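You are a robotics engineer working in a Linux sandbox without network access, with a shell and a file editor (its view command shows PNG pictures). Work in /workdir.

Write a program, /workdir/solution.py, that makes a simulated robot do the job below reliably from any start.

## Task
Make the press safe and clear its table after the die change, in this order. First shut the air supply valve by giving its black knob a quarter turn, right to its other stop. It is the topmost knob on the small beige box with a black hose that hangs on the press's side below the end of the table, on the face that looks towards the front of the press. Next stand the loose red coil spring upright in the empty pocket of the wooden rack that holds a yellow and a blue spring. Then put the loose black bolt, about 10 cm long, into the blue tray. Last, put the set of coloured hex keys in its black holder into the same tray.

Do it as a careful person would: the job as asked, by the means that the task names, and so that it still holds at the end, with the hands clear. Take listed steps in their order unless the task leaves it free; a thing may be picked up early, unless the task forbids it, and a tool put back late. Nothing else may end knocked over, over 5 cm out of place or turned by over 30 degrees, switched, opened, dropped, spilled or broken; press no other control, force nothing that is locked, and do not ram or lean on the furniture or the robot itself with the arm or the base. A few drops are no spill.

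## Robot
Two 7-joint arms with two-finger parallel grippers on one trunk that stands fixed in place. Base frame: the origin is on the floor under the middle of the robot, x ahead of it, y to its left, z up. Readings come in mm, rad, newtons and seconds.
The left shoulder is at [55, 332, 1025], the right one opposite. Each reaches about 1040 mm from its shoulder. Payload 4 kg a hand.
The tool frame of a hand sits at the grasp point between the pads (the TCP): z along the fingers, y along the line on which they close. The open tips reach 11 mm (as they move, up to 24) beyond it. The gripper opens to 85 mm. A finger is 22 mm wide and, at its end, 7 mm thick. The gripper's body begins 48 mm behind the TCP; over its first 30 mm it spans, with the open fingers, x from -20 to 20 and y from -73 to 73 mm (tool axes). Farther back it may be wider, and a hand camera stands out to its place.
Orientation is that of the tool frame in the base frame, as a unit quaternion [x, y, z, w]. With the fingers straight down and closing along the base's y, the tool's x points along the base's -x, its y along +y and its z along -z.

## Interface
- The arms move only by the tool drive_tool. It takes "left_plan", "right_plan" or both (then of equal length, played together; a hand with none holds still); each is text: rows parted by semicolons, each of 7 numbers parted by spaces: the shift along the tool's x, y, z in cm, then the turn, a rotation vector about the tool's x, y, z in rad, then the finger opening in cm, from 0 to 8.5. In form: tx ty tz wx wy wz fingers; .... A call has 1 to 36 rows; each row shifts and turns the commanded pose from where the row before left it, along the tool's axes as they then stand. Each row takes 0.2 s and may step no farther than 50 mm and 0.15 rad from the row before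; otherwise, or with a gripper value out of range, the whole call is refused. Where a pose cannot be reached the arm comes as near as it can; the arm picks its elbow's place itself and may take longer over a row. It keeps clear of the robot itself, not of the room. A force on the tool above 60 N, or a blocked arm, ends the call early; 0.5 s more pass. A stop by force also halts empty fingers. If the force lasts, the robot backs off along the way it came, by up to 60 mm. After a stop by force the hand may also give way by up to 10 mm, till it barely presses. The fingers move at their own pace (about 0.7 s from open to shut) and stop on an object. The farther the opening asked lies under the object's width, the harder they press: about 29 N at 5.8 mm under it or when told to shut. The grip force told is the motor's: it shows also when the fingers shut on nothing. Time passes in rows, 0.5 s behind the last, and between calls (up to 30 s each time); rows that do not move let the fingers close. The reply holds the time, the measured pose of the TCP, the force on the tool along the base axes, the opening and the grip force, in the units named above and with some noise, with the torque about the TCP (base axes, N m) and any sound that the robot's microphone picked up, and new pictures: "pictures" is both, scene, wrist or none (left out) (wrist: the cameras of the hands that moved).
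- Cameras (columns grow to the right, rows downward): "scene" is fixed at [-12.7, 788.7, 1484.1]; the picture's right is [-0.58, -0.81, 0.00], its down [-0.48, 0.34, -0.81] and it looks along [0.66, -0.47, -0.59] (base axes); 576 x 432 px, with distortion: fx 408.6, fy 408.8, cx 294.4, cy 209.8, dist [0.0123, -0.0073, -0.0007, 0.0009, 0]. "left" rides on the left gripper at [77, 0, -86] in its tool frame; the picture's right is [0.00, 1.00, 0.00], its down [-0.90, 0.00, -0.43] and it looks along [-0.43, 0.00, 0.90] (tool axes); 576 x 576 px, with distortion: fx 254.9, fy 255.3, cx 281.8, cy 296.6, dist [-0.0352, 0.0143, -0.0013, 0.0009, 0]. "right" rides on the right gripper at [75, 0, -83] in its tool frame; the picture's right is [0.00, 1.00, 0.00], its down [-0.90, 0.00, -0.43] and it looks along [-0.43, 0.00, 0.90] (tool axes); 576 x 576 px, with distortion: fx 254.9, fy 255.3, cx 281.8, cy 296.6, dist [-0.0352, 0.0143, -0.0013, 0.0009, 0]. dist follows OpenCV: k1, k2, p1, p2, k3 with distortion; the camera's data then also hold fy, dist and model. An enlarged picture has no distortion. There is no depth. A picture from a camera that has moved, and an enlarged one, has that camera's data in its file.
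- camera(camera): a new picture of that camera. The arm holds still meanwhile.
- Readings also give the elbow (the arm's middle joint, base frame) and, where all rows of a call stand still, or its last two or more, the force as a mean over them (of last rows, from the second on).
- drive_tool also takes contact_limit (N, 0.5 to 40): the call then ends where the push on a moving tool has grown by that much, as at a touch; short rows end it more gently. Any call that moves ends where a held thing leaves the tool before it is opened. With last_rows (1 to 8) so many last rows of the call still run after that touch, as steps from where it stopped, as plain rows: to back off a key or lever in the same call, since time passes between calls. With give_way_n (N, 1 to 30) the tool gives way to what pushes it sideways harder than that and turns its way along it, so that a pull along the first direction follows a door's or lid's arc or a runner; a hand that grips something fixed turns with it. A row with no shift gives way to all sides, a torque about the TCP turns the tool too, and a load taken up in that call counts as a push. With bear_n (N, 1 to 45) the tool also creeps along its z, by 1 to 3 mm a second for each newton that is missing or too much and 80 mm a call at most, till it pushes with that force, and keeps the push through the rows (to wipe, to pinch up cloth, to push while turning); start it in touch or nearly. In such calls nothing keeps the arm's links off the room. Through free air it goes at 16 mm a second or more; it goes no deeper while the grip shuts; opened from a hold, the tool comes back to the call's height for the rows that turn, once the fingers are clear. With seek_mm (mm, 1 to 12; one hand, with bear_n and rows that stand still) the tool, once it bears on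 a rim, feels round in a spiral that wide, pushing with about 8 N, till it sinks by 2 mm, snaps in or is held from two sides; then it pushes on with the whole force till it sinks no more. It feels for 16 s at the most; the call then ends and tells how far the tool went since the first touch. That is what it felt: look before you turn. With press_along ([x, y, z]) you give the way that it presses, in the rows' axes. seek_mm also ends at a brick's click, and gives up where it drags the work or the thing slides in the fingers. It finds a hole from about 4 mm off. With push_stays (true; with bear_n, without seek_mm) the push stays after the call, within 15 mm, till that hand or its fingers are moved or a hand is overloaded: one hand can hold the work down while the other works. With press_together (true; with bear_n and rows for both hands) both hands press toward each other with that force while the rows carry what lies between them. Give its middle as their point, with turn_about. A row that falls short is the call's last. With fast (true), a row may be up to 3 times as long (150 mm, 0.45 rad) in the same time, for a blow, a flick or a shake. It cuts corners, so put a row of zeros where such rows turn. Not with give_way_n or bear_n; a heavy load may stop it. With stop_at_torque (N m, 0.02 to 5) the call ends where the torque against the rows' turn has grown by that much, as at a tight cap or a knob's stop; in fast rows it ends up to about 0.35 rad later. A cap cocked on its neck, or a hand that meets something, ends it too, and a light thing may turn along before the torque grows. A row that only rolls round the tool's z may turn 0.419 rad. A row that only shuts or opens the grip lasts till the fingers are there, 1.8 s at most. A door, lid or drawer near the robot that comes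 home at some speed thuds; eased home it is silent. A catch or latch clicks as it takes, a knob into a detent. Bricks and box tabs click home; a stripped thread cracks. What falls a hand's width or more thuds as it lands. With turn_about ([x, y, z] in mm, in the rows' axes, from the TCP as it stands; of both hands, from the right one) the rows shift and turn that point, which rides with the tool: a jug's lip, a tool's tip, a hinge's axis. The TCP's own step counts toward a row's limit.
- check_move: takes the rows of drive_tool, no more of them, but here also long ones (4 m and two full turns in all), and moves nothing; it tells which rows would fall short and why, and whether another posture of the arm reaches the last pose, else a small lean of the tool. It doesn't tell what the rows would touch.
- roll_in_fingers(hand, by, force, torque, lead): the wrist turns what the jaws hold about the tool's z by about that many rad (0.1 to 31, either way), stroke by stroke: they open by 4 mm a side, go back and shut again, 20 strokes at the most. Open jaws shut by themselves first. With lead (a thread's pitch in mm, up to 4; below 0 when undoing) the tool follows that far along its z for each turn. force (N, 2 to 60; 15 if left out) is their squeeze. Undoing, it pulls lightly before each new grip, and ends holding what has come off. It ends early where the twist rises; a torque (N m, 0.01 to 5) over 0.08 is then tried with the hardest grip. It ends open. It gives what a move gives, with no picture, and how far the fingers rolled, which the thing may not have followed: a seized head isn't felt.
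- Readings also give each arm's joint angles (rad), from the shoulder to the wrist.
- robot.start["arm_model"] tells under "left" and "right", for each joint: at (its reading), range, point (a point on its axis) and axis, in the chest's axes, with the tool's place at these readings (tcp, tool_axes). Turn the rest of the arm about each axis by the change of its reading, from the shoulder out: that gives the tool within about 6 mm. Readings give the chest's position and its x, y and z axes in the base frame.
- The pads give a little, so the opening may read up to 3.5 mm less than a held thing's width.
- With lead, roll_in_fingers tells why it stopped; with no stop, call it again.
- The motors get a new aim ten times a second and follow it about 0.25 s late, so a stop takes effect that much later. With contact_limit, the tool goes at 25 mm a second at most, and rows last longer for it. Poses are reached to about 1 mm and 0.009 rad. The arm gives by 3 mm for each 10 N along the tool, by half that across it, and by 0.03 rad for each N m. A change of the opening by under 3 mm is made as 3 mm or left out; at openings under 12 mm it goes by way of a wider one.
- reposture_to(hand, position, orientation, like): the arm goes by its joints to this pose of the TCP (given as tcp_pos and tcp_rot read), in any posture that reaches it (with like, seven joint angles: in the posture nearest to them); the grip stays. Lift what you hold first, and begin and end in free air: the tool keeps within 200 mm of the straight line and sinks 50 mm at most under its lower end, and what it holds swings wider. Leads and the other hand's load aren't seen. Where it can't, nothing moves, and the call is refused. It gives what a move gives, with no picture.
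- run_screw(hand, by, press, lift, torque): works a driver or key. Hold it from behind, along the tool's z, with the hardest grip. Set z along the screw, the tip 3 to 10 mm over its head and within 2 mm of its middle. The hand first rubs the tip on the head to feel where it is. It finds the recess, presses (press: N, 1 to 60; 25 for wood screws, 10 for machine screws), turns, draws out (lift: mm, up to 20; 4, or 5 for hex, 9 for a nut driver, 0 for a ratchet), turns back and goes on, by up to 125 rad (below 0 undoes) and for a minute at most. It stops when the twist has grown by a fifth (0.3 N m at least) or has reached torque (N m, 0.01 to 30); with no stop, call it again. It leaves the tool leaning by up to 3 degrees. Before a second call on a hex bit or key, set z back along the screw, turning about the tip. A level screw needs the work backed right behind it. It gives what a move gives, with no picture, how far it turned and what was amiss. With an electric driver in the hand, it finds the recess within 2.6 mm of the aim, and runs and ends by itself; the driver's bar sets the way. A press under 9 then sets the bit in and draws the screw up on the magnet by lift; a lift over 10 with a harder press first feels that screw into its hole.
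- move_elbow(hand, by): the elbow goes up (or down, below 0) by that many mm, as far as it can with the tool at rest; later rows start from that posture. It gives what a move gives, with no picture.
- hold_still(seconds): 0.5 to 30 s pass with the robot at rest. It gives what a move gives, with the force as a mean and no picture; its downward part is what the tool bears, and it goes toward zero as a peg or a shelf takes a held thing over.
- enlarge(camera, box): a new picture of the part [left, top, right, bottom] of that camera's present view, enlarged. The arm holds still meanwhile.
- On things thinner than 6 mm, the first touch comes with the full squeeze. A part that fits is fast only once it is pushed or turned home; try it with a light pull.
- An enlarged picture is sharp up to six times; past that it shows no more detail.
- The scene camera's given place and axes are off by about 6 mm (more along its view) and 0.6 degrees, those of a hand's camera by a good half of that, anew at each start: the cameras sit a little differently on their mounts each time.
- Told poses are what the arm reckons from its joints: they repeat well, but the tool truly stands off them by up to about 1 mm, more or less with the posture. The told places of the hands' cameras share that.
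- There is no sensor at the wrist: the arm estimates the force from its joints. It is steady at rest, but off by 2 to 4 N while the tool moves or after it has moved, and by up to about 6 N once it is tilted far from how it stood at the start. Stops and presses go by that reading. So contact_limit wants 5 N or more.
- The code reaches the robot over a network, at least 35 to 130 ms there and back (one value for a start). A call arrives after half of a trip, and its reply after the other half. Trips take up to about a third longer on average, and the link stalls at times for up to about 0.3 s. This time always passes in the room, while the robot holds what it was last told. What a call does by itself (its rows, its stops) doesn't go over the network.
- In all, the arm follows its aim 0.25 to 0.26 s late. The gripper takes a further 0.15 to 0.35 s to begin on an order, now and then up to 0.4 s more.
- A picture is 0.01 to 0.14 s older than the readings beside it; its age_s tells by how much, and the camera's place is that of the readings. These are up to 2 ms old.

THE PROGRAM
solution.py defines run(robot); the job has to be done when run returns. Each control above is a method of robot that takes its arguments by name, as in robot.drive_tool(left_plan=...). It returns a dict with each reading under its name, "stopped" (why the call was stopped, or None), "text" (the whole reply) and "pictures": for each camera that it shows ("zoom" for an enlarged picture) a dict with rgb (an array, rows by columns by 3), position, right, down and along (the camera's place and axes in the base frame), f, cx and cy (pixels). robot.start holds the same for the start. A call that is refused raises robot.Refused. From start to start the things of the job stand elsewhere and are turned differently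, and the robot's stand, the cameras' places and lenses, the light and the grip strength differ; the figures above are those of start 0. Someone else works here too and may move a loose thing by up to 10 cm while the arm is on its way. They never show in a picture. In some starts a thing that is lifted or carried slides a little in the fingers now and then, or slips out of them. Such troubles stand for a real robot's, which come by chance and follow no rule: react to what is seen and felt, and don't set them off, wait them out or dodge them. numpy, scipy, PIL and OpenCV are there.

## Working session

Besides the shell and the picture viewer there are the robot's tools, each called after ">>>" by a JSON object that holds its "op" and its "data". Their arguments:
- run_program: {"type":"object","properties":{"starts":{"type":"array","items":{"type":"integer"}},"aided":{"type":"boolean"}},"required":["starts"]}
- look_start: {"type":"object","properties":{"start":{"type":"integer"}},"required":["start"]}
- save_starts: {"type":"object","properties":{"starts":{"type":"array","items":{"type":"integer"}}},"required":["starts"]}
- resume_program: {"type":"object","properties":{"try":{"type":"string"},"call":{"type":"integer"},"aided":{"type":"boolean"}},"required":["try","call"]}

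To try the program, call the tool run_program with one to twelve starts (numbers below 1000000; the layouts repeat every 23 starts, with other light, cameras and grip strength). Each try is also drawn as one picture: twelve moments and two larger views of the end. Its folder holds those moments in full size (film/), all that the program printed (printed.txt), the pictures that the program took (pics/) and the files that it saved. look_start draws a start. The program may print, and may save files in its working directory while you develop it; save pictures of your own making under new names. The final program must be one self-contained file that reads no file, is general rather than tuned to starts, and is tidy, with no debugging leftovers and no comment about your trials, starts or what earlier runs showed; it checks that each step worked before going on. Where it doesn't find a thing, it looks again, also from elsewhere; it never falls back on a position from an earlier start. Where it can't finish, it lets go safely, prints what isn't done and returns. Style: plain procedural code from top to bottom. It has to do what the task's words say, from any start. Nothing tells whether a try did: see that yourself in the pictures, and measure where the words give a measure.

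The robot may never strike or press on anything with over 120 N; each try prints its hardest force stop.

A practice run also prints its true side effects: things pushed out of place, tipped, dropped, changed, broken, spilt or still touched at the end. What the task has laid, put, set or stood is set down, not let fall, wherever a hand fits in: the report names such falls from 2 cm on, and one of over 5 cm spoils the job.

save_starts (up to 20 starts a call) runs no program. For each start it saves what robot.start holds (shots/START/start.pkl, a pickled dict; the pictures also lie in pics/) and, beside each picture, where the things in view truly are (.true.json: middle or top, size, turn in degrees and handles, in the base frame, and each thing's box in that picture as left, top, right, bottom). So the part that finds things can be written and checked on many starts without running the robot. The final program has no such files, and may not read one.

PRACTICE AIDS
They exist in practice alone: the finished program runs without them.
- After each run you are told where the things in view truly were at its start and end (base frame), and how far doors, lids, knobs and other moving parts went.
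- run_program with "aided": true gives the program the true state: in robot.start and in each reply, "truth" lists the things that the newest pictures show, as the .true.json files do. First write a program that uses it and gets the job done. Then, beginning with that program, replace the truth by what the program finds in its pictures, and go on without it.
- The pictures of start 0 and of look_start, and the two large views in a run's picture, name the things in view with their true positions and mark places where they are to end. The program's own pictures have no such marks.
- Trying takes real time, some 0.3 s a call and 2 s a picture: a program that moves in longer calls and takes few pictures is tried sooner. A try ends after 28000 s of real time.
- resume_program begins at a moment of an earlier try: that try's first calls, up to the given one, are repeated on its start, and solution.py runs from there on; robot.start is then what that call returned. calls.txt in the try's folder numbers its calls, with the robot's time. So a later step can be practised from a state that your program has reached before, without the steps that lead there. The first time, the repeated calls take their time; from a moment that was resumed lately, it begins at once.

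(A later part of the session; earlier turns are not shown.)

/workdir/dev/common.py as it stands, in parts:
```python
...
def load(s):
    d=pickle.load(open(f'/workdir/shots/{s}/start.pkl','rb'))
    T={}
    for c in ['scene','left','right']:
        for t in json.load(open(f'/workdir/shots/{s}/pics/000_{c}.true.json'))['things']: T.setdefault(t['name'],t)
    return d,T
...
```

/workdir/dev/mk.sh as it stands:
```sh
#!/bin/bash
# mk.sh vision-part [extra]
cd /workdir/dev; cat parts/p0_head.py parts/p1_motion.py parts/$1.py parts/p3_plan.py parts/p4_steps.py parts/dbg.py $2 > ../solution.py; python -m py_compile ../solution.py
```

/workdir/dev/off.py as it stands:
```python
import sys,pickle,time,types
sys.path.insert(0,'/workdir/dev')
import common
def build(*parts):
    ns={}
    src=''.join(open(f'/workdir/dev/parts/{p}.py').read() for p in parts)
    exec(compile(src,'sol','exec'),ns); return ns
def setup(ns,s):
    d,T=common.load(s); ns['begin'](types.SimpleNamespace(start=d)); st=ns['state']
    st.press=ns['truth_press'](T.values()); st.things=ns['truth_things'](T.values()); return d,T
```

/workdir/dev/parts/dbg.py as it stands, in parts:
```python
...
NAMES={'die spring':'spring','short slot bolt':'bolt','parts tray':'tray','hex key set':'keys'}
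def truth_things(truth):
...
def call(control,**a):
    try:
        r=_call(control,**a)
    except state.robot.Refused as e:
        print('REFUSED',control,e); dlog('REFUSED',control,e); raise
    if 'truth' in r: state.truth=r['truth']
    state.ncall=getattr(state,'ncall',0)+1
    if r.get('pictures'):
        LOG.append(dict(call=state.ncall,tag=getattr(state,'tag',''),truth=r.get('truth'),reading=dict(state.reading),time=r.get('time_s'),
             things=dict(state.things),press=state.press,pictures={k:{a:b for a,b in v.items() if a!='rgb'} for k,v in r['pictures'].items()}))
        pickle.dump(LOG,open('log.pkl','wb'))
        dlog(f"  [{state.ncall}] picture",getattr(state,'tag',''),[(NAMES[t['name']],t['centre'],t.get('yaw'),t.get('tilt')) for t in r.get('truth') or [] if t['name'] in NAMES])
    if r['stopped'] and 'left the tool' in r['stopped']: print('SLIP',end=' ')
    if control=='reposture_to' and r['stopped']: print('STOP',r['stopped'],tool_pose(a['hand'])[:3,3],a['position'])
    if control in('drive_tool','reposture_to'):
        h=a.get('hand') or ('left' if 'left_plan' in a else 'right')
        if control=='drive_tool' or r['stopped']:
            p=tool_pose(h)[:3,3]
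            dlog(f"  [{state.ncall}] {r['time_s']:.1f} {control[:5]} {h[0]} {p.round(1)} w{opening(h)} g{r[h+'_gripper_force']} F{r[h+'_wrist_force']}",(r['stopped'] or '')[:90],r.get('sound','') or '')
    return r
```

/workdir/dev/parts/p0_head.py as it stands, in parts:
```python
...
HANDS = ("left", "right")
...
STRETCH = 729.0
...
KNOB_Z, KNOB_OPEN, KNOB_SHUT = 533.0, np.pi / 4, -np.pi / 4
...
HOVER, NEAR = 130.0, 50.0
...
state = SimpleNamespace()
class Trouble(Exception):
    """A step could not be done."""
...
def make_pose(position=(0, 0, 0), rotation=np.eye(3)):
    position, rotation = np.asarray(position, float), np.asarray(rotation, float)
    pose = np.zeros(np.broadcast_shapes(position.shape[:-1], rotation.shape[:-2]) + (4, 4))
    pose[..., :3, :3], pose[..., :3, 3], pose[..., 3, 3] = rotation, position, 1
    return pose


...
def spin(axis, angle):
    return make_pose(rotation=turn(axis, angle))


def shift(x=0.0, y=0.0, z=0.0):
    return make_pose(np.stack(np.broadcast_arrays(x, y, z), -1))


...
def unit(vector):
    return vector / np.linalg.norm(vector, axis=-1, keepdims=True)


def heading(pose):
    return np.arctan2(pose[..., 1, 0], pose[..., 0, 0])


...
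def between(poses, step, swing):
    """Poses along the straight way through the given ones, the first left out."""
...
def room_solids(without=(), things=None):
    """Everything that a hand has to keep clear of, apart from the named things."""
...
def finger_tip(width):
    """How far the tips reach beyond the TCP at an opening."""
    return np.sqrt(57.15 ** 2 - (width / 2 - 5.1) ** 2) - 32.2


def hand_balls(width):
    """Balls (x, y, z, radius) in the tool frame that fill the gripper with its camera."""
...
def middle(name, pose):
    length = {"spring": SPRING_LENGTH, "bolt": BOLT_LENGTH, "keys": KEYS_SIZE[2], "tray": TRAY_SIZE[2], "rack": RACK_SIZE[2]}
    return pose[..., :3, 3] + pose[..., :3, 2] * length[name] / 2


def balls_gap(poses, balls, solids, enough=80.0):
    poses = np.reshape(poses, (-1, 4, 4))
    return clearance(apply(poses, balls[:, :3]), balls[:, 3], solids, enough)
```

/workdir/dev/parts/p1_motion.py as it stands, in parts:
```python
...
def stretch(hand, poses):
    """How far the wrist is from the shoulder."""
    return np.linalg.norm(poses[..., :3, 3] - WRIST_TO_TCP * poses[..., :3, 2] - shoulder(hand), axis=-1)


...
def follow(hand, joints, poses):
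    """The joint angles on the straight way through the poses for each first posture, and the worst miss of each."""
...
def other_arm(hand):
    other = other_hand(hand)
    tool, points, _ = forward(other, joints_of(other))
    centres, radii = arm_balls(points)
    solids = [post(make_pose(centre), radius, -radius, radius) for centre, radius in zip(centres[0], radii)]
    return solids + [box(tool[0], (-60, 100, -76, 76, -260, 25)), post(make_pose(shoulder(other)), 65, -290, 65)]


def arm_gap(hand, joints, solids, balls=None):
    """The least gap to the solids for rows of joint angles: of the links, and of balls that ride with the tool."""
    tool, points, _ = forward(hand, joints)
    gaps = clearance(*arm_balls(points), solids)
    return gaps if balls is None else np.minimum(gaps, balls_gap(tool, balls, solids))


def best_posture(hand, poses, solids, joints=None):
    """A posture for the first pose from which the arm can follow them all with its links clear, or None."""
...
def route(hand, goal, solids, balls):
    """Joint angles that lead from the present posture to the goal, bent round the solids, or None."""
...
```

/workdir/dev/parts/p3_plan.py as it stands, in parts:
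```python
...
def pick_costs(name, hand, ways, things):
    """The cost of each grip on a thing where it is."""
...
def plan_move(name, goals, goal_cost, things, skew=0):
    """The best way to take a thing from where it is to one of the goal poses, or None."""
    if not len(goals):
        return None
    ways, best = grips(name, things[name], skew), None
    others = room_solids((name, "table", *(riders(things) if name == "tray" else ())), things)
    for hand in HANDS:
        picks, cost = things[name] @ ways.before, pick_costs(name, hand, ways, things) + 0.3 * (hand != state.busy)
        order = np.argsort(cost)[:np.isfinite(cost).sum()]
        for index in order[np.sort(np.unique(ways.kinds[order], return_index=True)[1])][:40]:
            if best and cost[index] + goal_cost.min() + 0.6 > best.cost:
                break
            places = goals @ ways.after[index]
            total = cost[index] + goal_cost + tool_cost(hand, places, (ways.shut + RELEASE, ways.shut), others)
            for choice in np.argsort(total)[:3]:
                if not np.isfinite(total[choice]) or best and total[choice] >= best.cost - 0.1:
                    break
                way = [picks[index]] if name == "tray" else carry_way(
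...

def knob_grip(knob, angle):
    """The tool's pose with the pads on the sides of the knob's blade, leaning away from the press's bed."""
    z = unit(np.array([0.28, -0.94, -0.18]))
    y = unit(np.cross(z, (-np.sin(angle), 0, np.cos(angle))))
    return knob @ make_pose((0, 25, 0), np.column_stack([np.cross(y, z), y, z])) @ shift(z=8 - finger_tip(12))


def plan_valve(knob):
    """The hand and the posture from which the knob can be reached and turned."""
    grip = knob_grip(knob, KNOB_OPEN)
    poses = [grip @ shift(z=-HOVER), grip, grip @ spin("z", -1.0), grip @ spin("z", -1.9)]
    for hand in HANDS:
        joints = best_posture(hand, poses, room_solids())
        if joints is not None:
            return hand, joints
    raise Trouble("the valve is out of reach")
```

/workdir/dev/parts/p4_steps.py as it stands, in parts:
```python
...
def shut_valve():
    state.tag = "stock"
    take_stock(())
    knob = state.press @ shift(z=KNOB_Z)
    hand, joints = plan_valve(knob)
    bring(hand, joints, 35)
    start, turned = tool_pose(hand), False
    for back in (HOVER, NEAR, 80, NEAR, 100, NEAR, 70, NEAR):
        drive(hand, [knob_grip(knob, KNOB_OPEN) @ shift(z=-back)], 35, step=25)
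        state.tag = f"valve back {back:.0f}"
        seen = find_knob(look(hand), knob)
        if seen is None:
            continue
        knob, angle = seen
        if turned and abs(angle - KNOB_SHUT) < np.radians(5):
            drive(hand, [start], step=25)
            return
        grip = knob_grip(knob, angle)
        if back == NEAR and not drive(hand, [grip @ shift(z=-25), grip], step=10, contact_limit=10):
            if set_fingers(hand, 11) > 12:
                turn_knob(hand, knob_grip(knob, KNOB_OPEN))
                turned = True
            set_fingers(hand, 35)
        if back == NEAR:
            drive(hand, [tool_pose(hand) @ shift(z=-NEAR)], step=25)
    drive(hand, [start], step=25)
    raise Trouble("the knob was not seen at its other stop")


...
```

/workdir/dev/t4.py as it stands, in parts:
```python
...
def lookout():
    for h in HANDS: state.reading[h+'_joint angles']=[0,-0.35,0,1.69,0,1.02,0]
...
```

```bash
cd /workdir; cut -c1-250 runs/014_start1/debug.txt | tail -120
```

```text
  [5] picture survey [('spring', [885.0, -282.0, 945.0], 160.0, 0), ('bolt', [693.0, -98.0, 950.0], 54.0, 0), ('tray', [983.0, 76.0, 937.0], -79.0, 0), ('keys', [950.0, -166.0, 914.0], -72.0, 0)]
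  [6] picture survey [('spring', [885.0, -282.0, 945.0], 160.0, 0), ('bolt', [693.0, -98.0, 950.0], 54.0, 0), ('tray', [983.0, 76.0, 937.0], -79.0, 0), ('keys', [950.0, -166.0, 914.0], -72.0, 0)]
  [9] picture stock [('spring', [885.0, -282.0, 945.0], 160.0, 0), ('bolt', [693.0, -98.0, 950.0], 54.0, 0), ('tray', [983.0, 76.0, 937.0], -79.0, 0), ('keys', [950.0, -166.0, 914.0], -72.0, 0), ('spring', [823.0, -360.0, 957.0], 90.0, 0), ('spring',
  [12] 27.6 drive l [ 439.7  329.  1272. ] w34.8 g0.1 F[0.9, 0.1, -2.6]  
  [19] 40.0 drive l [585.7 112.6 559.5] w34.8 g0.1 F[1.3, -0.1, -2.6]  
  [20] picture valve back 130 [('spring', [885.0, -282.0, 945.0], 160.0, 0), ('bolt', [693.0, -98.0, 950.0], 54.0, 0), ('tray', [983.0, 76.0, 937.0], -79.0, 0), ('keys', [950.0, -166.0, 914.0], -72.0, 0)]
  [21] 41.4 drive l [606.2  38.5 544.8] w34.8 g0.0 F[-0.4, 0.6, -3.5]  
  [22] picture valve back 50 [('spring', [885.0, -282.0, 945.0], 160.0, 0), ('bolt', [693.0, -98.0, 950.0], 54.0, 0), ('tray', [983.0, 76.0, 937.0], -79.0, 0), ('keys', [950.0, -166.0, 914.0], -72.0, 0)]
  [23] 44.1 drive l [621.2  -8.5 535.8] w34.8 g0.1 F[-0.1, 1.8, -2.1]  
  [24] 45.5 drive l [621.4  -8.4 536.9] w14.0 g20.0 F[-1.1, 1.5, 0.4]  
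  [25] 53.7 drive l [622.4  -8.6 536.3] w16.5 g25.2 F[1.7, -1.6, -3.1] stopped in row 35 (left hand): the torque grew by the amount asked; the commanded pose is  
NOTE ('knob', 90, 'stopped in row 35 (left hand): the torque grew by the amount')
  [26] 55.1 drive l [622.4  -8.6 536.4] w35.1 g0.0 F[0.9, -1.9, -2.6]  
  [27] 56.0 drive l [608.2  39.1 545.5] w35.1 g0.0 F[1.3, -1.5, -4.4]  
  [28] 59.4 drive l [598.6  66.1 549.6] w35.1 g0.0 F[1.8, -2.5, -3.2]  
  [29] picture valve back 80 [('spring', [885.0, -282.0, 945.0], 160.0, 0), ('bolt', [693.0, -98.0, 950.0], 54.0, 0), ('tray', [983.0, 76.0, 937.0], -79.0, 0), ('keys', [950.0, -166.0, 914.0], -72.0, 0)]
  [30] 60.7 drive l [585.8 114.5 560.5] w35.1 g0.1 F[1.0, -0.9, -3.0]  
  [38] picture stock [('spring', [885.0, -282.0, 945.0], 160.0, 0), ('bolt', [693.0, -98.0, 950.0], 54.0, 0), ('tray', [983.0, 76.0, 937.0], -79.0, 0), ('keys', [950.0, -166.0, 914.0], -72.0, 0), ('spring', [823.0, -360.0, 957.0], 90.0, 0), ('spring'
PLAN move-spring/r/c2/t45 from [ 885. -282.  900.] to [ 765.  -360.   911.5]
  [39] 77.0 drive r [ 687.1 -180.2 1179.4] w67.2 g0.1 F[-0.1, 0.8, 0.2]  
  [41] 81.4 drive r [ 835.4 -252.7 1103.1] w67.2 g0.1 F[0.2, -0.1, -0.2]  
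  [42] picture spring back 130 [('spring', [885.0, -282.0, 945.0], 160.0, 0), ('bolt', [693.0, -98.0, 950.0], 54.0, 0), ('tray', [983.0, 76.0, 937.0], -79.0, 0), ('keys', [950.0, -166.0, 914.0], -72.0, 0), ('spring', [823.0, -360.0, 957.0], 90.0, 0),
  [43] 82.9 drive r [ 861.4 -268.9 1027.1] w67.2 g0.0 F[-0.4, 0.8, 1.6]  
  [44] picture spring back 50 [('spring', [885.0, -282.0, 945.0], 160.0, 0), ('bolt', [693.0, -98.0, 950.0], 54.0, 0), ('tray', [983.0, 76.0, 937.0], -79.0, 0), ('keys', [950.0, -166.0, 914.0], -72.0, 0), ('spring', [881.0, -360.0, 957.0], 90.0, 0), 
  [45] 85.5 drive r [ 878.3 -277.4  983.6] w67.2 g0.1 F[-0.4, 2.2, 0.6]  
  [46] 87.4 drive r [ 878.2 -278.   983.8] w38.3 g24.3 F[-0.3, 1.8, 0.1]  
  [47] 90.1 drive r [ 878.4 -278.5 1114.9] w38.3 g24.2 F[-0.7, 1.0, -1.5]  
  [48] 92.8 drive r [ 757.4 -359.6 1112. ] w38.3 g24.8 F[-0.5, 0.3, -2.7]  
  [49] picture spring over [('spring', [765.0, -359.0, 1073.0], -171.0, 0), ('bolt', [693.0, -98.0, 950.0], 54.0, 0), ('tray', [983.0, 76.0, 937.0], -79.0, 0), ('keys', [950.0, -166.0, 914.0], -72.0, 0), ('spring', [823.0, -360.0, 957.0], 90.0, 0), (
  [50] 93.6 drive r [ 757.7 -361.1 1111.9] w38.3 g24.9 F[-0.6, 1.1, -1.7]  
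  [51] 98.6 drive r [ 755.8 -360.1 1005.5] w38.3 g25.1 F[-0.6, 0.6, -2.3]  
  [52] 101.0 drive r [ 757.8 -361.   996.1] w38.3 g24.5 F[-1.2, -0.2, 1.6] stopped in row 9 (right hand): the force on the tool changed by as much as was asked; the  
  [53] 102.2 drive r [ 757.8 -361.   996.1] w54.8 g0.1 F[-1.0, -0.1, 1.3]  
  [54] 103.5 drive r [ 722.9 -360.8 1078.9] w54.8 g0.1 F[-0.6, 0.5, 0.3]  
  [55] 104.7 drive r [ 723.1 -360.6 1079.1] w84.8 g0.1 F[-0.9, 0.5, 0.6]  
  [56] picture spring left [('spring', [765.0, -361.0, 957.0], -170.0, 0), ('bolt', [693.0, -98.0, 950.0], 54.0, 0), ('tray', [983.0, 76.0, 937.0], -79.0, 0), ('keys', [950.0, -166.0, 914.0], -72.0, 0), ('spring', [823.0, -360.0, 957.0], 90.0, 0), ('
  [59] picture stock [('spring', [765.0, -361.0, 957.0], -170.0, 0), ('bolt', [693.0, -98.0, 950.0], 54.0, 0), ('tray', [983.0, 76.0, 937.0], -79.0, 0), ('keys', [950.0, -166.0, 914.0], -72.0, 0), ('spring', [823.0, -360.0, 957.0], 90.0, 0), ('spring
PLAN move-bolt/l/c5/t45 from [693. -98. 900.] to [919.52  88.11 904.  ]
  [62] 115.6 drive l [ 440.   328.8 1272.1] w44.3 g0.2 F[1.0, 0.3, -1.8]  
  [65] 119.9 drive l [ 645.6  -63.2 1110.1] w44.3 g0.1 F[0.6, 0.6, -3.8]  
  [66] picture bolt back 130 [('spring', [765.0, -361.0, 957.0], -170.0, 0), ('bolt', [693.0, -98.0, 950.0], 54.0, 0), ('tray', [983.0, 76.0, 937.0], -79.0, 0), ('keys', [950.0, -166.0, 914.0], -72.0, 0), ('spring', [823.0, -360.0, 957.0], 90.0, 0), 
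  [67] 121.4 drive l [ 670.4  -82.  1035.1] w44.3 g0.0 F[1.5, -0.9, -0.8]  
  [68] picture bolt back 50 [('spring', [765.0, -361.0, 957.0], -170.0, 0), ('bolt', [693.0, -98.0, 950.0], 54.0, 0), ('tray', [983.0, 76.0, 937.0], -79.0, 0), ('keys', [950.0, -166.0, 914.0], -72.0, 0), ('spring', [823.0, -360.0, 957.0], 90.0, 0), (
  [69] 124.0 drive l [685.8 -91.5 989.6] w44.3 g0.0 F[0.5, 0.2, -2.6]  
  [70] 125.4 drive l [685.5 -91.7 989.7] w15.9 g24.5 F[0.2, -0.1, -2.9]  
  [71] 127.0 drive l [ 686.   -92.  1082.1] w15.9 g24.4 F[0.8, -0.3, -5.8]  
  [72] 129.9 drive l [ 910.5   89.9 1083. ] w15.9 g24.8 F[1.2, 0.0, -6.3]  
  [73] picture bolt over [('spring', [765.0, -361.0, 957.0], -170.0, 0), ('bolt', [920.0, 88.0, 1044.0], 81.0, 1), ('tray', [983.0, 76.0, 937.0], -79.0, 0), ('keys', [950.0, -166.0, 914.0], -72.0, 0)]
  [74] 131.5 drive l [ 910.3   88.6 1085.3] w15.9 g25.1 F[0.8, 0.7, -6.8]  
  [75] 135.5 drive l [ 910.6   89.6 1002.6] w15.9 g25.0 F[0.7, -0.6, -4.9]  
  [76] 137.8 drive l [911.1  90.  993.6] w15.9 g24.5 F[1.7, -0.3, -3.1] stopped in row 9 (left hand): the force on the tool changed by as much as was asked; the c 
  [77] 139.8 drive l [910.8  90.  992.2] w31.6 g0.0 F[-0.1, 0.0, -2.0]  
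  [78] 141.1 drive l [ 877.1   95.2 1075.2] w31.6 g0.1 F[0.6, -0.3, -4.3]  
  [79] 142.9 drive l [ 877.1   95.3 1075.9] w85.3 g0.1 F[0.5, -0.2, -3.4]  
  [80] picture bolt left [('spring', [765.0, -361.0, 957.0], -170.0, 0), ('bolt', [921.0, 88.0, 954.0], 81.0, 0), ('tray', [983.0, 76.0, 937.0], -79.0, 0), ('keys', [950.0, -166.0, 914.0], -72.0, 0)]
  [86] picture stock [('spring', [765.0, -361.0, 957.0], -170.0, 0), ('bolt', [921.0, 88.0, 954.0], 81.0, 0), ('tray', [983.0, 76.0, 937.0], -79.0, 0), ('keys', [950.0, -166.0, 914.0], -72.0, 0), ('spring', [823.0, -360.0, 957.0], 90.0, 0), ('spring'
PLAN move-keys/l/c9/t65 from [ 950. -166.  900.] to [ 741.4 -220.   900. ]
  [92] 168.0 drive l [ 885.4  -97.2 1033.6] w85.3 g0.1 F[0.5, -2.9, -3.7]  
  [93] picture keys back 130 [('spring', [765.0, -361.0, 957.0], -170.0, 0), ('bolt', [921.0, 88.0, 954.0], 81.0, 0), ('tray', [983.0, 76.0, 937.0], -79.0, 0), ('keys', [950.0, -166.0, 914.0], -72.0, 0), ('spring', [881.0, -360.0, 957.0], 90.0, 0), (
  [94] 169.6 drive l [ 917.3 -125.7  966.3] w85.3 g0.1 F[1.0, 0.4, -3.6]  
  [95] picture keys back 50 [('spring', [765.0, -361.0, 957.0], -170.0, 0), ('bolt', [921.0, 88.0, 954.0], 81.0, 0), ('tray', [983.0, 76.0, 937.0], -79.0, 0), ('keys', [950.0, -166.0, 914.0], -72.0, 0), ('spring', [881.0, -360.0, 957.0], 90.0, 0), ('
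  [96] 172.3 drive l [ 937.1 -144.4  923.3] w85.3 g0.0 F[0.9, 0.3, -1.2]  
  [97] 175.2 drive l [ 936.7 -143.6  922.7] w35.9 g24.7 F[1.2, -0.2, -0.9]  
  [98] 176.2 drive l [ 935.6 -142.8  926.1] w35.9 g25.0 F[0.6, 0.3, -4.9]  
  [99] 179.3 drive l [ 718.6 -215.8  959.4] w35.9 g25.0 F[1.0, -0.2, -5.0]  
  [100] picture keys over [('spring', [765.0, -361.0, 957.0], -170.0, 0), ('bolt', [921.0, 88.0, 954.0], 81.0, 0), ('tray', [983.0, 76.0, 937.0], -79.0, 0), ('keys', [753.0, -226.0, 952.0], -15.0, 2), ('spring', [823.0, -360.0, 957.0], 90.0, 0), ('sp
  [101] 180.3 drive l [ 715.6 -213.2  959.4] w35.9 g24.6 F[1.6, 0.3, -4.7]  
  [102] 182.7 drive l [ 715.2 -212.8  933.5] w35.9 g25.1 F[2.5, 0.4, -4.0]  
  [103] 185.3 drive l [ 716.6 -212.6  922.6] w35.9 g25.0 F[-0.4, -0.6, -2.1] stopped in row 10 (left hand): the force on the tool changed by as much as was asked; the  
  [104] 186.5 drive l [ 716.6 -212.6  922.7] w52.4 g0.0 F[-0.2, -0.7, -1.9]  
  [105] 187.9 drive l [ 668.9 -200.3  998. ] w52.4 g0.1 F[1.4, -0.7, -4.3]  
  [106] 189.2 drive l [ 669.1 -200.4  998.5] w85.3 g0.1 F[1.0, -0.2, -4.2]  
  [107] picture keys left [('spring', [765.0, -361.0, 957.0], -170.0, 0), ('bolt', [921.0, 88.0, 954.0], 81.0, 0), ('tray', [983.0, 76.0, 937.0], -79.0, 0), ('keys', [751.0, -222.0, 914.0], -16.0, 0), ('spring', [823.0, -360.0, 957.0], 90.0, 0), ('sp
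  [112] picture stock [('spring', [765.0, -361.0, 957.0], -170.0, 0), ('bolt', [921.0, 88.0, 954.0], 81.0, 0), ('tray', [983.0, 76.0, 937.0], -79.0, 0), ('keys', [751.0, -222.0, 914.0], -16.0, 0), ('spring', [823.0, -360.0, 957.0], 90.0, 0), ('spring
PLAN move-tray/r/c3/t60 from [983.  76. 900.] to [746.4  76.  900. ]
  [113] 224.4 drive r [ 687.4 -180.4 1179.8] w30.8 g0.1 F[-0.7, -0.7, 0.9]  
  [116] 229.5 drive r [ 887.6  -22.3 1089. ] w30.8 g0.0 F[-0.5, -0.2, 0.1]  
  [117] picture tray back 130 [('spring', [765.0, -361.0, 957.0], -170.0, 0), ('bolt', [921.0, 88.0, 954.0], 81.0, 0), ('tray', [983.0, 76.0, 937.0], -79.0, 0), ('keys', [751.0, -222.0, 914.0], -16.0, 0), ('spring', [881.0, -360.0, 957.0], 90.0, 0), 
  [118] 231.0 drive r [ 927.6  -14.2 1018.3] w30.8 g0.1 F[-1.0, 1.3, 1.4]  
  [119] picture tray back 50 [('spring', [765.0, -361.0, 957.0], -170.0, 0), ('bolt', [921.0, 88.0, 954.0], 81.0, 0), ('tray', [983.0, 76.0, 937.0], -79.0, 0), ('keys', [751.0, -222.0, 914.0], -16.0, 0), ('spring', [881.0, -360.0, 957.0], 90.0, 0), (
  [120] 233.6 drive r [950.5  -9.5 975.5] w30.8 g0.1 F[-1.7, 1.0, 2.0]  
  [121] 235.0 drive r [950.4  -9.5 975.3] w2.7 g20.9 F[-1.0, 0.7, 2.3]  
  [122] 245.2 drive r [715.5  -9.8 978. ] w3.2 g20.9 F[-0.5, 0.2, -3.2]  
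  [123] 246.6 drive r [715.3 -10.  978.8] w18.9 g0.0 F[-1.1, 0.0, 0.4]  
  [124] 248.0 drive r [ 671.2  -18.7 1056.5] w18.9 g0.1 F[0.3, 1.4, 0.3]  
  [125] 250.0 drive r [ 671.3  -18.5 1056.5] w85.3 g0.1 F[-0.5, 0.2, 0.8]  
  [126] picture tray left [('spring', [765.0, -361.0, 957.0], -170.0, 0), ('bolt', [687.0, 88.0, 954.0], 81.0, 0), ('tray', [749.0, 76.0, 937.0], -79.0, 0), ('keys', [751.0, -222.0, 914.0], -16.0, 0), ('spring', [823.0, -360.0, 957.0], 90.0, 0), ('sp
  [129] picture stock [('spring', [765.0, -361.0, 957.0], -170.0, 0), ('bolt', [687.0, 88.0, 954.0], 81.0, 0), ('tray', [749.0, 76.0, 937.0], -79.0, 0), ('keys', [751.0, -222.0, 914.0], -16.0, 0), ('spring', [823.0, -360.0, 957.0], 90.0, 0), ('spring
PLAN move-keys/r/c5/t30 from [ 751. -222.  900.] to [776.16  93.5  904.  ]
  [130] 259.3 drive r [ 687.5 -179.8 1179.4] w64.5 g0.0 F[-0.4, 0.1, -0.1]  
  [132] 262.9 drive r [ 713.7 -210.8 1056.1] w64.5 g0.1 F[-1.3, -0.6, 0.7]  
  [133] picture keys back 130 [('spring', [765.0, -361.0, 957.0], -170.0, 0), ('bolt', [687.0, 88.0, 954.0], 81.0, 0), ('tray', [749.0, 76.0, 937.0], -79.0, 0), ('keys', [751.0, -222.0, 914.0], -16.0, 0), ('spring', [823.0, -360.0, 957.0], 90.0, 0), 
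  [134] 264.4 drive r [ 732.8 -217.   978.6] w64.5 g0.1 F[-1.0, -0.2, 1.7]  
  [135] picture keys back 50 [('spring', [765.0, -361.0, 957.0], -170.0, 0), ('bolt', [687.0, 88.0, 954.0], 81.0, 0), ('tray', [749.0, 76.0, 937.0], -79.0, 0), ('keys', [812.0, -231.0, 914.0], -15.0, 0), ('spring', [823.0, -360.0, 957.0], 90.0, 0), (
  [136] 265.9 drive r [ 712.7 -210.5 1054.7] w64.5 g0.1 F[0.1, 1.0, -0.1]  
PLAN move-keys/r/c5/t30 from [ 812. -231.  900.] to [776.16  93.5  904.  ]
  [138] 270.1 drive r [ 774.  -221.  1055.6] w64.5 g0.0 F[-0.4, 0.0, -0.1]  
  [139] picture keys back 130 [('spring', [765.0, -361.0, 957.0], -170.0, 0), ('bolt', [687.0, 88.0, 954.0], 81.0, 0), ('tray', [749.0, 76.0, 937.0], -79.0, 0), ('keys', [828.0, -234.0, 914.0], -15.0, 0), ('spring', [823.0, -360.0, 957.0], 90.0, 0), 
  [140] 271.0 drive r [ 774.  -220.9 1055.7] w64.5 g0.1 F[-0.5, 0.0, 0.0]  
PLAN move-keys/r/c5/t30 from [ 828. -234.  900.] to [776.16  93.5  904.  ]
  [142] 274.7 drive r [ 790.3 -224.1 1055.3] w64.5 g0.2 F[-1.3, 0.3, 0.6]  
  [143] picture keys back 130 [('spring', [765.0, -361.0, 957.0], -170.0, 0), ('bolt', [687.0, 88.0, 954.0], 81.0, 0), ('tray', [749.0, 76.0, 937.0], -79.0, 0), ('keys', [828.0, -234.0, 914.0], -15.0, 0), ('spring', [823.0, -360.0, 957.0], 90.0, 0), 
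  [144] 276.1 drive r [ 809.5 -229.2  978.8] w64.5 g0.1 F[-0.8, 1.2, 1.0]  
  [145] picture keys back 50 [('spring', [765.0, -361.0, 957.0], -170.0, 0), ('bolt', [687.0, 88.0, 954.0], 81.0, 0), ('tray', [749.0, 76.0, 937.0], -79.0, 0), ('keys', [828.0, -234.0, 914.0], -15.0, 0), ('spring', [823.0, -360.0, 957.0], 90.0, 0), (
  [146] 278.9 drive r [ 822.8 -232.7  929.1] w64.5 g0.1 F[-0.5, 0.7, 0.7]  
  [147] 280.7 drive r [ 822.7 -232.4  929.5] w35.9 g24.4 F[-0.7, 1.0, 1.3]  
  [148] 282.4 drive r [ 822.8 -232.8 1022.4] w35.9 g24.4 F[-1.3, 2.0, -1.2]  
  [149] 285.3 drive r [ 770.9   90.6 1024.6] w35.9 g24.6 F[-0.4, 1.1, -0.9]  
  [150] picture keys over [('spring', [765.0, -361.0, 957.0], -170.0, 0), ('bolt', [687.0, 88.0, 954.0], 81.0, 0), ('tray', [749.0, 76.0, 937.0], -79.0, 0), ('keys', [775.0, 94.0, 1004.0], 31.0, 2)]
  [151] 286.2 drive r [ 770.7   90.9 1024.2] w35.9 g24.4 F[-1.5, -0.2, -1.2]  
  [152] 289.9 drive r [771.7  89.9 943.9] w35.9 g24.8 F[-1.1, 0.1, -1.3]  
  [153] 292.2 drive r [772.5  90.7 937.3] w35.9 g24.6 F[-0.6, -0.2, 0.1] stopped in row 9 (right hand): the force on the tool changed by as much as was asked; the  
  [154] 293.4 drive r [771.5  90.3 937.5] w52.4 g0.1 F[-1.0, -1.1, 0.5]  
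  [155] 294.8 drive r [ 752.2   77.9 1024.5] w52.4 g0.2 F[-0.3, 1.4, -0.8]  
  [156] 296.1 drive r [ 752.2   78.  1024.2] w85.3 g0.0 F[-0.6, 0.6, -0.9]  
  [157] picture keys left [('spring', [765.0, -361.0, 957.0], -170.0, 0), ('bolt', [687.0, 88.0, 954.0], 81.0, 0), ('tray', [749.0, 76.0, 937.0], -79.0, 0), ('keys', [776.0, 93.0, 918.0], 31.0, 0), ('spring', [823.0, -360.0, 957.0], 90.0, 0)]
  [159] picture stock [('spring', [765.0, -361.0, 957.0], -170.0, 0), ('bolt', [687.0, 88.0, 954.0], 81.0, 0), ('tray', [749.0, 76.0, 937.0], -79.0, 0), ('keys', [776.0, 93.0, 918.0], 31.0, 0), ('spring', [823.0, -360.0, 957.0], 90.0, 0), ('spring', 
NOTE None
```

View /workdir/runs/014_start1/film.png

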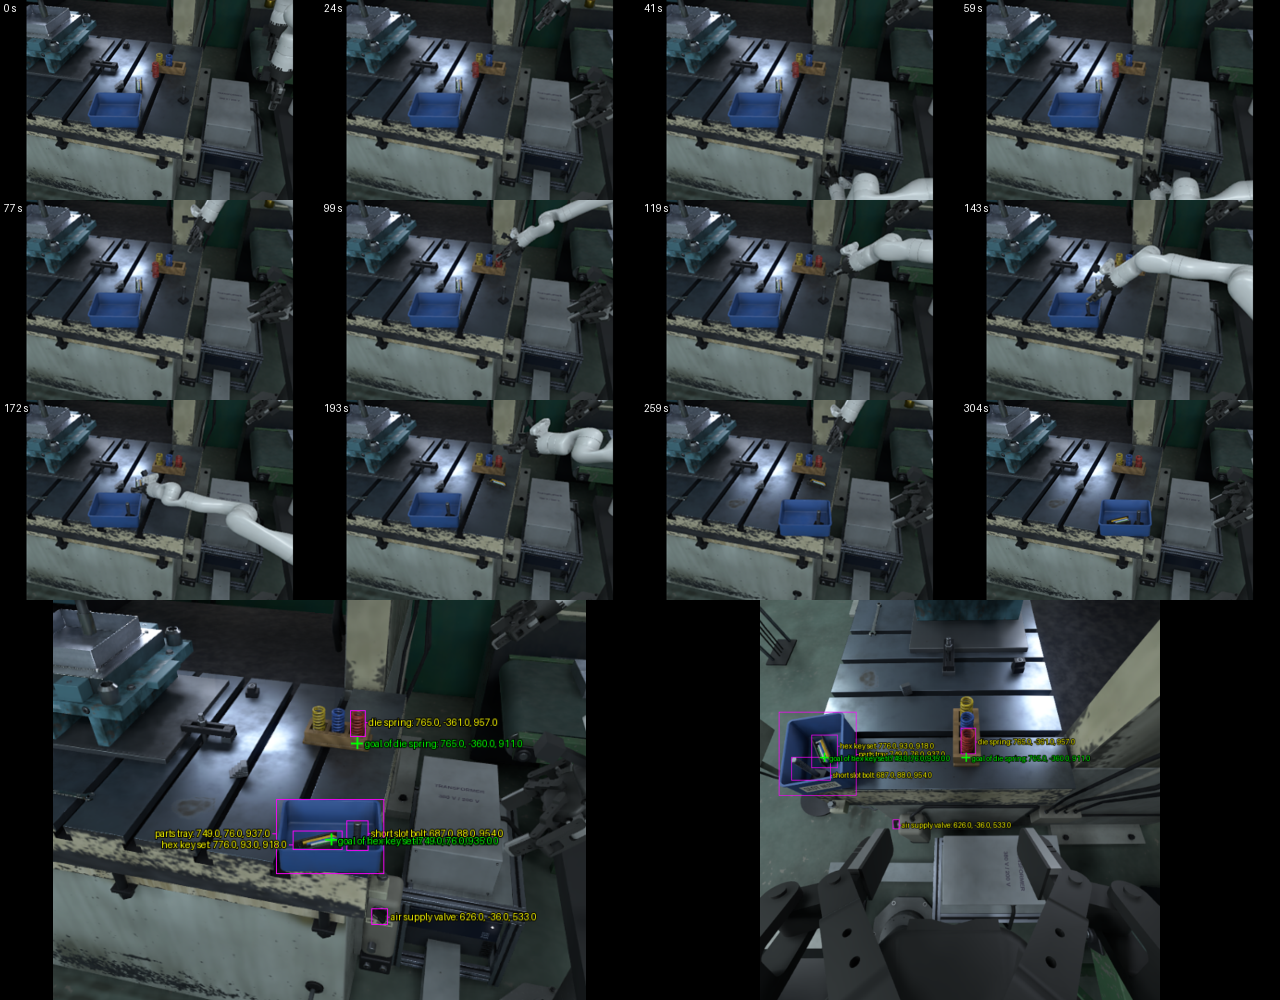

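```bash
cd /workdir/dev; cat > t10.py <<'E'
from t4 import *
def kg(knob,angle,lx,lz,flip):
    z = unit(np.array([lx, -1, lz])); y = unit(np.cross(z, (-np.sin(angle), 0, np.cos(angle))))
    return knob @ make_pose((0, 25, 0), np.column_stack([np.cross(y, z), y, z])) @ shift(z=8 - finger_tip(12))@spin('z',flip)
for s in map(int,sys.argv[1:]):
    setup(ns,s); lookout(); knob=state.press@shift(z=KNOB_Z); print(s,knob[:3,3].round())
    for flip in (0,np.pi):
      for hover in (130,70):
        print(' flip',round(flip),'hover',hover)
        for lz in (0.1,0,-0.1,-0.2,-0.3,-0.4,-0.5):
            row=''
            for lx in (-0.1,0,0.1,0.2,0.3,0.4,0.5):
                g=kg(knob,KNOB_OPEN,lx,lz,flip); poses=[g@shift(z=-hover),g,g@spin('z',-1.),g@spin('z',-1.9)]
                gap=balls_gap(between([poses[0]]+poses,20,.1),hand_balls(35),room_solids(('valve box',))).min()
                q=best_posture('left',poses,room_solids())
                ag=-99 if q is None else arm_gap('left',follow('left',q,poses)[0][0],room_solids()).min()
                row+=f" {gap:4.0f}/{ag:3.0f}"
            print(f"  {lz:5.1f}",row)
E
python t10.py 0 7; python - <<'E'
import sys; sys.path.insert(0,'/workdir/dev')
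from common import *
print([(s,[round(v) for v in load(s)[1]['air supply valve']['pivot'][:2]]) for s in range(23) if 'air supply valve' in load(s)[1]])
E
```

```text
0 [514. 301. 533.]
 flip 0 hover 130
    0.1   -17/ 80   -9/ 80   -2/ 80    6/-99   17/-99   27/-99   34/-99
    0.0   -20/ 80  -12/ 80   -5/ 80    4/ 63   14/ 44   25/-99   34/-99
   -0.1   -25/ 80  -18/ 80  -10/ 75    0/ 49   11/ 25   22/-99   32/-99
   -0.2   -31/ 80  -24/ 80  -15/ 56   -4/ 29    7/-99   19/-99   21/-99
   -0.3   -37/ 77  -28/ 77  -21/ 44   -8/-99   -2/-99  -12/-99   -9/-99
   -0.4   -41/ 64  -31/ 75  -21/ 42  -10/-99   -7/-99  -26/-99  -36/-99
   -0.5   -40/ 56  -31/ 72  -21/ 41  -11/-99   -1/-99  -16/-99  -28/-99
 flip 0 hover 70
    0.1   -17/ 80   -9/ 80   -2/ 80    6/-99   17/-99   27/-99   34/-99
    0.0   -20/ 80  -12/ 80   -5/ 80    4/ 64   14/ 45   25/-99   34/-99
   -0.1   -25/ 80  -18/ 80  -10/ 76    0/ 49   11/ 25   22/-99   32/-99
   -0.2   -31/ 80  -24/ 80  -15/ 56   -4/ 29    7/-99   19/-99   29/-99
   -0.3   -37/ 77  -28/ 77  -21/ 44   -8/-99    3/-99   15/-99   25/-99
   -0.4   -41/ 64  -31/ 75  -21/ 42  -10/-99    0/-99   11/-99   21/-99
   -0.5   -40/ 56  -31/ 72  -21/ 41  -11/-99   -1/-99    9/-99   19/-99
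 flip 3 hover 130
    0.1   -25/ 80  -16/ 80   -3/ 80    9/-99   21/-99   29/-99   34/-99
    0.0   -18/ 80  -11/ 80    1/ 80   12/ 63   23/ 44   29/-99   34/-99
   -0.1   -17/ 80   -8/ 80    2/ 75   12/ 48   22/ 25   29/-99   34/-99
   -0.2   -17/ 80   -8/ 80    2/ 56   12/ 29   22/-99   19/-99   21/-99
   -0.3   -16/ 77   -8/ 77    2/ 44   12/-99   -2/-99  -12/-99   -9/-99
   -0.4   -16/ 64   -8/ 75    2/ 42   11/-99   -7/-99  -26/-99  -36/-99
   -0.5   -16/ 56   -7/ 72    1/ 40   10/-99    0/-99  -16/-99  -28/-99
 flip 3 hover 70
    0.1   -25/ 80  -16/ 80   -3/ 80    9/-99   21/-99   29/-99   34/-99
    0.0   -18/ 80  -11/ 80    1/ 80   12/ 63   23/ 45   29/-99   34/-99
   -0.1   -17/ 80   -8/ 80    2/ 75   12/ 49   22/ 24   29/-99   34/-99
   -0.2   -17/ 80   -8/ 80    2/ 56   12/ 28   22/-99   29/-99   33/-99
   -0.3   -16/ 77   -8/ 77    2/ 43   12/-99   21/-99   28/-99   28/-99
   -0.4   -16/ 64   -8/ 75    2/ 41   11/-99   20/-99   28/-99   21/-99
   -0.5   -16/ 56   -7/ 72    1/ 41   10/-99   19/-99   27/-99   24/-99
7 [514. 301. 533.]
 flip 0 hover 130
    0.1   -17/ 80   -9/ 80   -2/ 80    6/-99   17/-99   27/-99   34/-99
    0.0   -20/ 80  -12/ 80   -5/ 80    4/ 63   14/ 44   25/-99   34/-99
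   -0.1   -25/ 80  -18/ 80  -10/ 75    0/ 49   11/ 25   22/-99   32/-99
   -0.2   -31/ 80  -24/ 80  -15/ 56   -4/ 29    7/-99   19/-99   21/-99
   -0.3   -37/ 77  -28/ 77  -21/ 44   -8/-99   -2/-99  -12/-99   -9/-99
   -0.4   -41/ 64  -31/ 75  -21/ 42  -10/-99   -7/-99  -26/-99  -36/-99
   -0.5   -40/ 56  -31/ 72  -21/ 41  -11/-99   -1/-99  -16/-99  -28/-99
 flip 0 hover 70
    0.1   -17/ 80   -9/ 80   -2/ 80    6/-99   17/-99   27/-99   34/-99
    0.0   -20/ 80  -12/ 80   -5/ 80    4/ 64   14/ 45   25/-99   34/-99
   -0.1   -25/ 80  -18/ 80  -10/ 76    0/ 49   11/ 24   22/-99   32/-99
   -0.2   -31/ 80  -24/ 80  -15/ 56   -4/ 29    7/-99   19/-99   29/-99
   -0.3   -37/ 77  -28/ 77  -21/ 44   -8/-99    3/-99   15/-99   25/-99
   -0.4   -41/ 64  -31/ 75  -21/ 42  -10/-99    0/-99   11/-99   21/-99
   -0.5   -40/ 56  -31/ 72  -21/ 41  -11/-99   -1/-99    9/-99   19/-99
 flip 3 hover 130
    0.1   -25/ 80  -16/ 80   -3/ 80    9/-99   21/-99   29/-99   34/-99
    0.0   -18/ 80  -11/ 80    1/ 80   12/ 63   23/ 44   29/-99   34/-99
   -0.1   -17/ 80   -8/ 80    2/ 75   12/ 49   22/ 25   29/-99   34/-99
   -0.2   -17/ 80   -8/ 80    2/ 56   12/ 29   22/-99   19/-99   21/-99
   -0.3   -16/ 77   -8/ 77    2/ 44   12/-99   -2/-99  -12/-99   -9/-99
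   -0.4   -16/ 64   -8/ 75    2/ 42   11/-99   -7/-99  -26/-99  -36/-99
   -0.5   -16/ 56   -7/ 72    1/ 40   10/-99    0/-99  -16/-99  -28/-99
 flip 3 hover 70
    0.1   -25/ 80  -16/ 80   -3/ 80    9/-99   21/-99   29/-99   34/-99
    0.0   -18/ 80  -11/ 80    1/ 80   12/ 64   23/ 45   29/-99   34/-99
   -0.1   -17/ 80   -8/ 80    2/ 75   12/ 49   22/ 24   29/-99   34/-99
   -0.2   -17/ 80   -8/ 80    2/ 56   12/ 28   22/-99   29/-99   33/-99
   -0.3   -16/ 77   -8/ 77    2/ 43   12/-99   21/-99   28/-99   28/-99
   -0.4   -16/ 64   -8/ 75    2/ 41   11/-99   20/-99   28/-99   21/-99
   -0.5   -16/ 56   -7/ 72    1/ 41   10/-99   19/-99   27/-99   24/-99
[(0, [514, 301]), (1, [626, -50]), (2, [626, -100]), (3, [576, -100]), (4, [626, -50]), (5, [514, 302]), (6, [626, -100]), (7, [514, 301]), (8, [626, -50]), (9, [576, -150]), (10, [514, 301]), (11, [676, -100]), (12, [514, 302]), (13, [626, -100]), (14, [626, -150]), (15, [626, -100]), (16, [626, -150]), (17, [626, -50]), (18, [514, 301]), (19, [514, 301]), (20, [576, -150]), (21, [478, 337]), (22, [576, -150])]
```

```bash
cd /workdir/dev; python - <<'E'
p='parts/p3_plan.py'; s=open(p).read()
i=s.index('def knob_grip')
s=s[:i]+'''def knob_grip(knob, angle, lean):
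    """The tool's pose with the pads on the sides of the knob's blade, leaning (by x, z) away from the press's bed."""
    z = unit(np.array([lean[0], -1, lean[1]]))
    y = unit(np.cross(z, lean[2] * np.array([-np.sin(angle), 0, np.cos(angle)])))
    return knob @ make_pose((0, 25, 0), np.column_stack([np.cross(y, z), y, z])) @ shift(z=8 - finger_tip(12))


def plan_valve(knob):
    """The hand, its lean and its first posture with which the knob is turned with the most room."""
    best = (0, None)
    for hand, *lean in product(HANDS, (0.2, 0.25, 0.3, 0.35), (0, -0.1, -0.2), (1, -1)):
        grip = knob_grip(knob, KNOB_OPEN, lean)
        poses = [grip @ shift(z=-HOVER), grip, grip @ spin("z", -1.0), grip @ spin("z", -1.8)]
        room = min(balls_gap(between(poses, 20, 0.1), hand_balls(35), room_solids(("valve box",))).min(), 20)
        joints = best_posture(hand, poses, room_solids()) if room > max(best[0], 5) else None
        if joints is not None:
            links = arm_gap(hand, follow(hand, joints, poses)[0][0], room_solids()).min()
            best = max(best, (min(room, links / 2) - 10 * np.hypot(*lean[:2]), (hand, lean, joints)), key=lambda b: b[0])
    if best[1] is None:
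        raise Trouble("the valve is out of reach")
    return best[1]


'''
s=s.replace('''        picks, cost = things[name] @ ways.before, pick_costs(name, hand, ways, things) + 0.3 * (hand != state.busy)
''','''        picks, cost = things[name] @ ways.before, pick_costs(name, hand, ways, things) + 0.3 * (hand != state.busy)
        cost[stretch(hand, goals[:, None] @ ways.after).min(0) > STRETCH if len(goals) < 9 else []] = np.inf
''')
open(p,'w').write(s)
p='parts/p4_steps.py'; s=open(p).read()
s=s.replace("hand, joints = plan_valve(knob)","hand, lean, joints = plan_valve(knob)").replace("knob_grip(knob, KNOB_OPEN)","knob_grip(knob, KNOB_OPEN, lean)").replace("knob_grip(knob, angle)","knob_grip(knob, angle, lean)")
open(p,'w').write(s)
p='parts/dbg.py'; s=open(p).read()
s=s.replace("""[(NAMES[t['name']],t['centre'],t.get('yaw'),t.get('tilt')) for t in r.get('truth') or [] if t['name'] in NAMES])""",
"""*[f"{k} {middle(k,v).round()} {np.degrees(heading(v)):.0f}" for k,v in truth_things(r.get('truth') or []).items() if k==getattr(state,'tag','').split(' ')[0]])""")
open(p,'w').write(s)
E
cat > t10.py <<'E'
from t4 import *
for s in map(int,sys.argv[1:]):
    setup(ns,s); lookout(); knob=state.press@shift(z=KNOB_Z); t=time.time()
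    hand,lean,q=plan_valve(knob); g=knob_grip(knob,KNOB_OPEN,lean); poses=[g@shift(z=-130),g,g@spin('z',-1.),g@spin('z',-1.8)]
    gap=balls_gap(between([poses[0]]+poses,20,.1),hand_balls(35),room_solids(('valve box',))).min()
    r=route(hand,q,room_solids()+other_arm(hand),hand_balls(35))
    print(s,hand,lean,q,gap.round(),arm_gap(hand,follow(hand,q,poses)[0][0],room_solids()).min().round(),None if r is None else arm_gap(hand,np.concatenate([np.linspace(a,b,20) for a,b in zip(r[:-1],r[1:])]),room_solids(),hand_balls(35)).min().round(),round(time.time()-t))
E
python t10.py 0 21 1 2 3 9 11 14
```

```text
0 left [0.3, 0, -1] [-1.17  2.12  0.16  1.54 -1.5   1.69  1.3 ] 23.0 44.0 58.0 4
21 left [0.3, 0, -1] [-1.35  2.09  0.18  1.49 -1.34  1.63  1.23] 23.0 54.0 63.0 5
1 left [0.3, 0, -1] [-0.19  2.02  0.    0.91 -1.67  1.55  0.56] 23.0 80.0 54.0 3
2 left [0.3, 0, -1] [-0.08  2.02  0.    0.94 -1.78  1.53  0.59] 23.0 80.0 47.0 4
3 left [0.3, 0, -1] [-0.09  2.01  0.    1.12 -1.78  1.57  0.75] 23.0 80.0 44.0 3
9 left [0.3, 0, -1] [ 0.04  2.01  0.    1.13 -1.91  1.57  0.76] 23.0 80.0 78.0 3
11 left [0.3, 0, -1] [ 0.05  2.07  0.28  0.71 -2.1   1.62  0.35] 23.0 80.0 78.0 4
14 left [0.3, 0, -1] [ 0.04  2.02  0.    0.95 -1.9   1.51  0.6 ] 23.0 80.0 45.0 4
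```

```bash
cd /workdir/dev; ./mk.sh p2_truth
```

```text
(no output)
```

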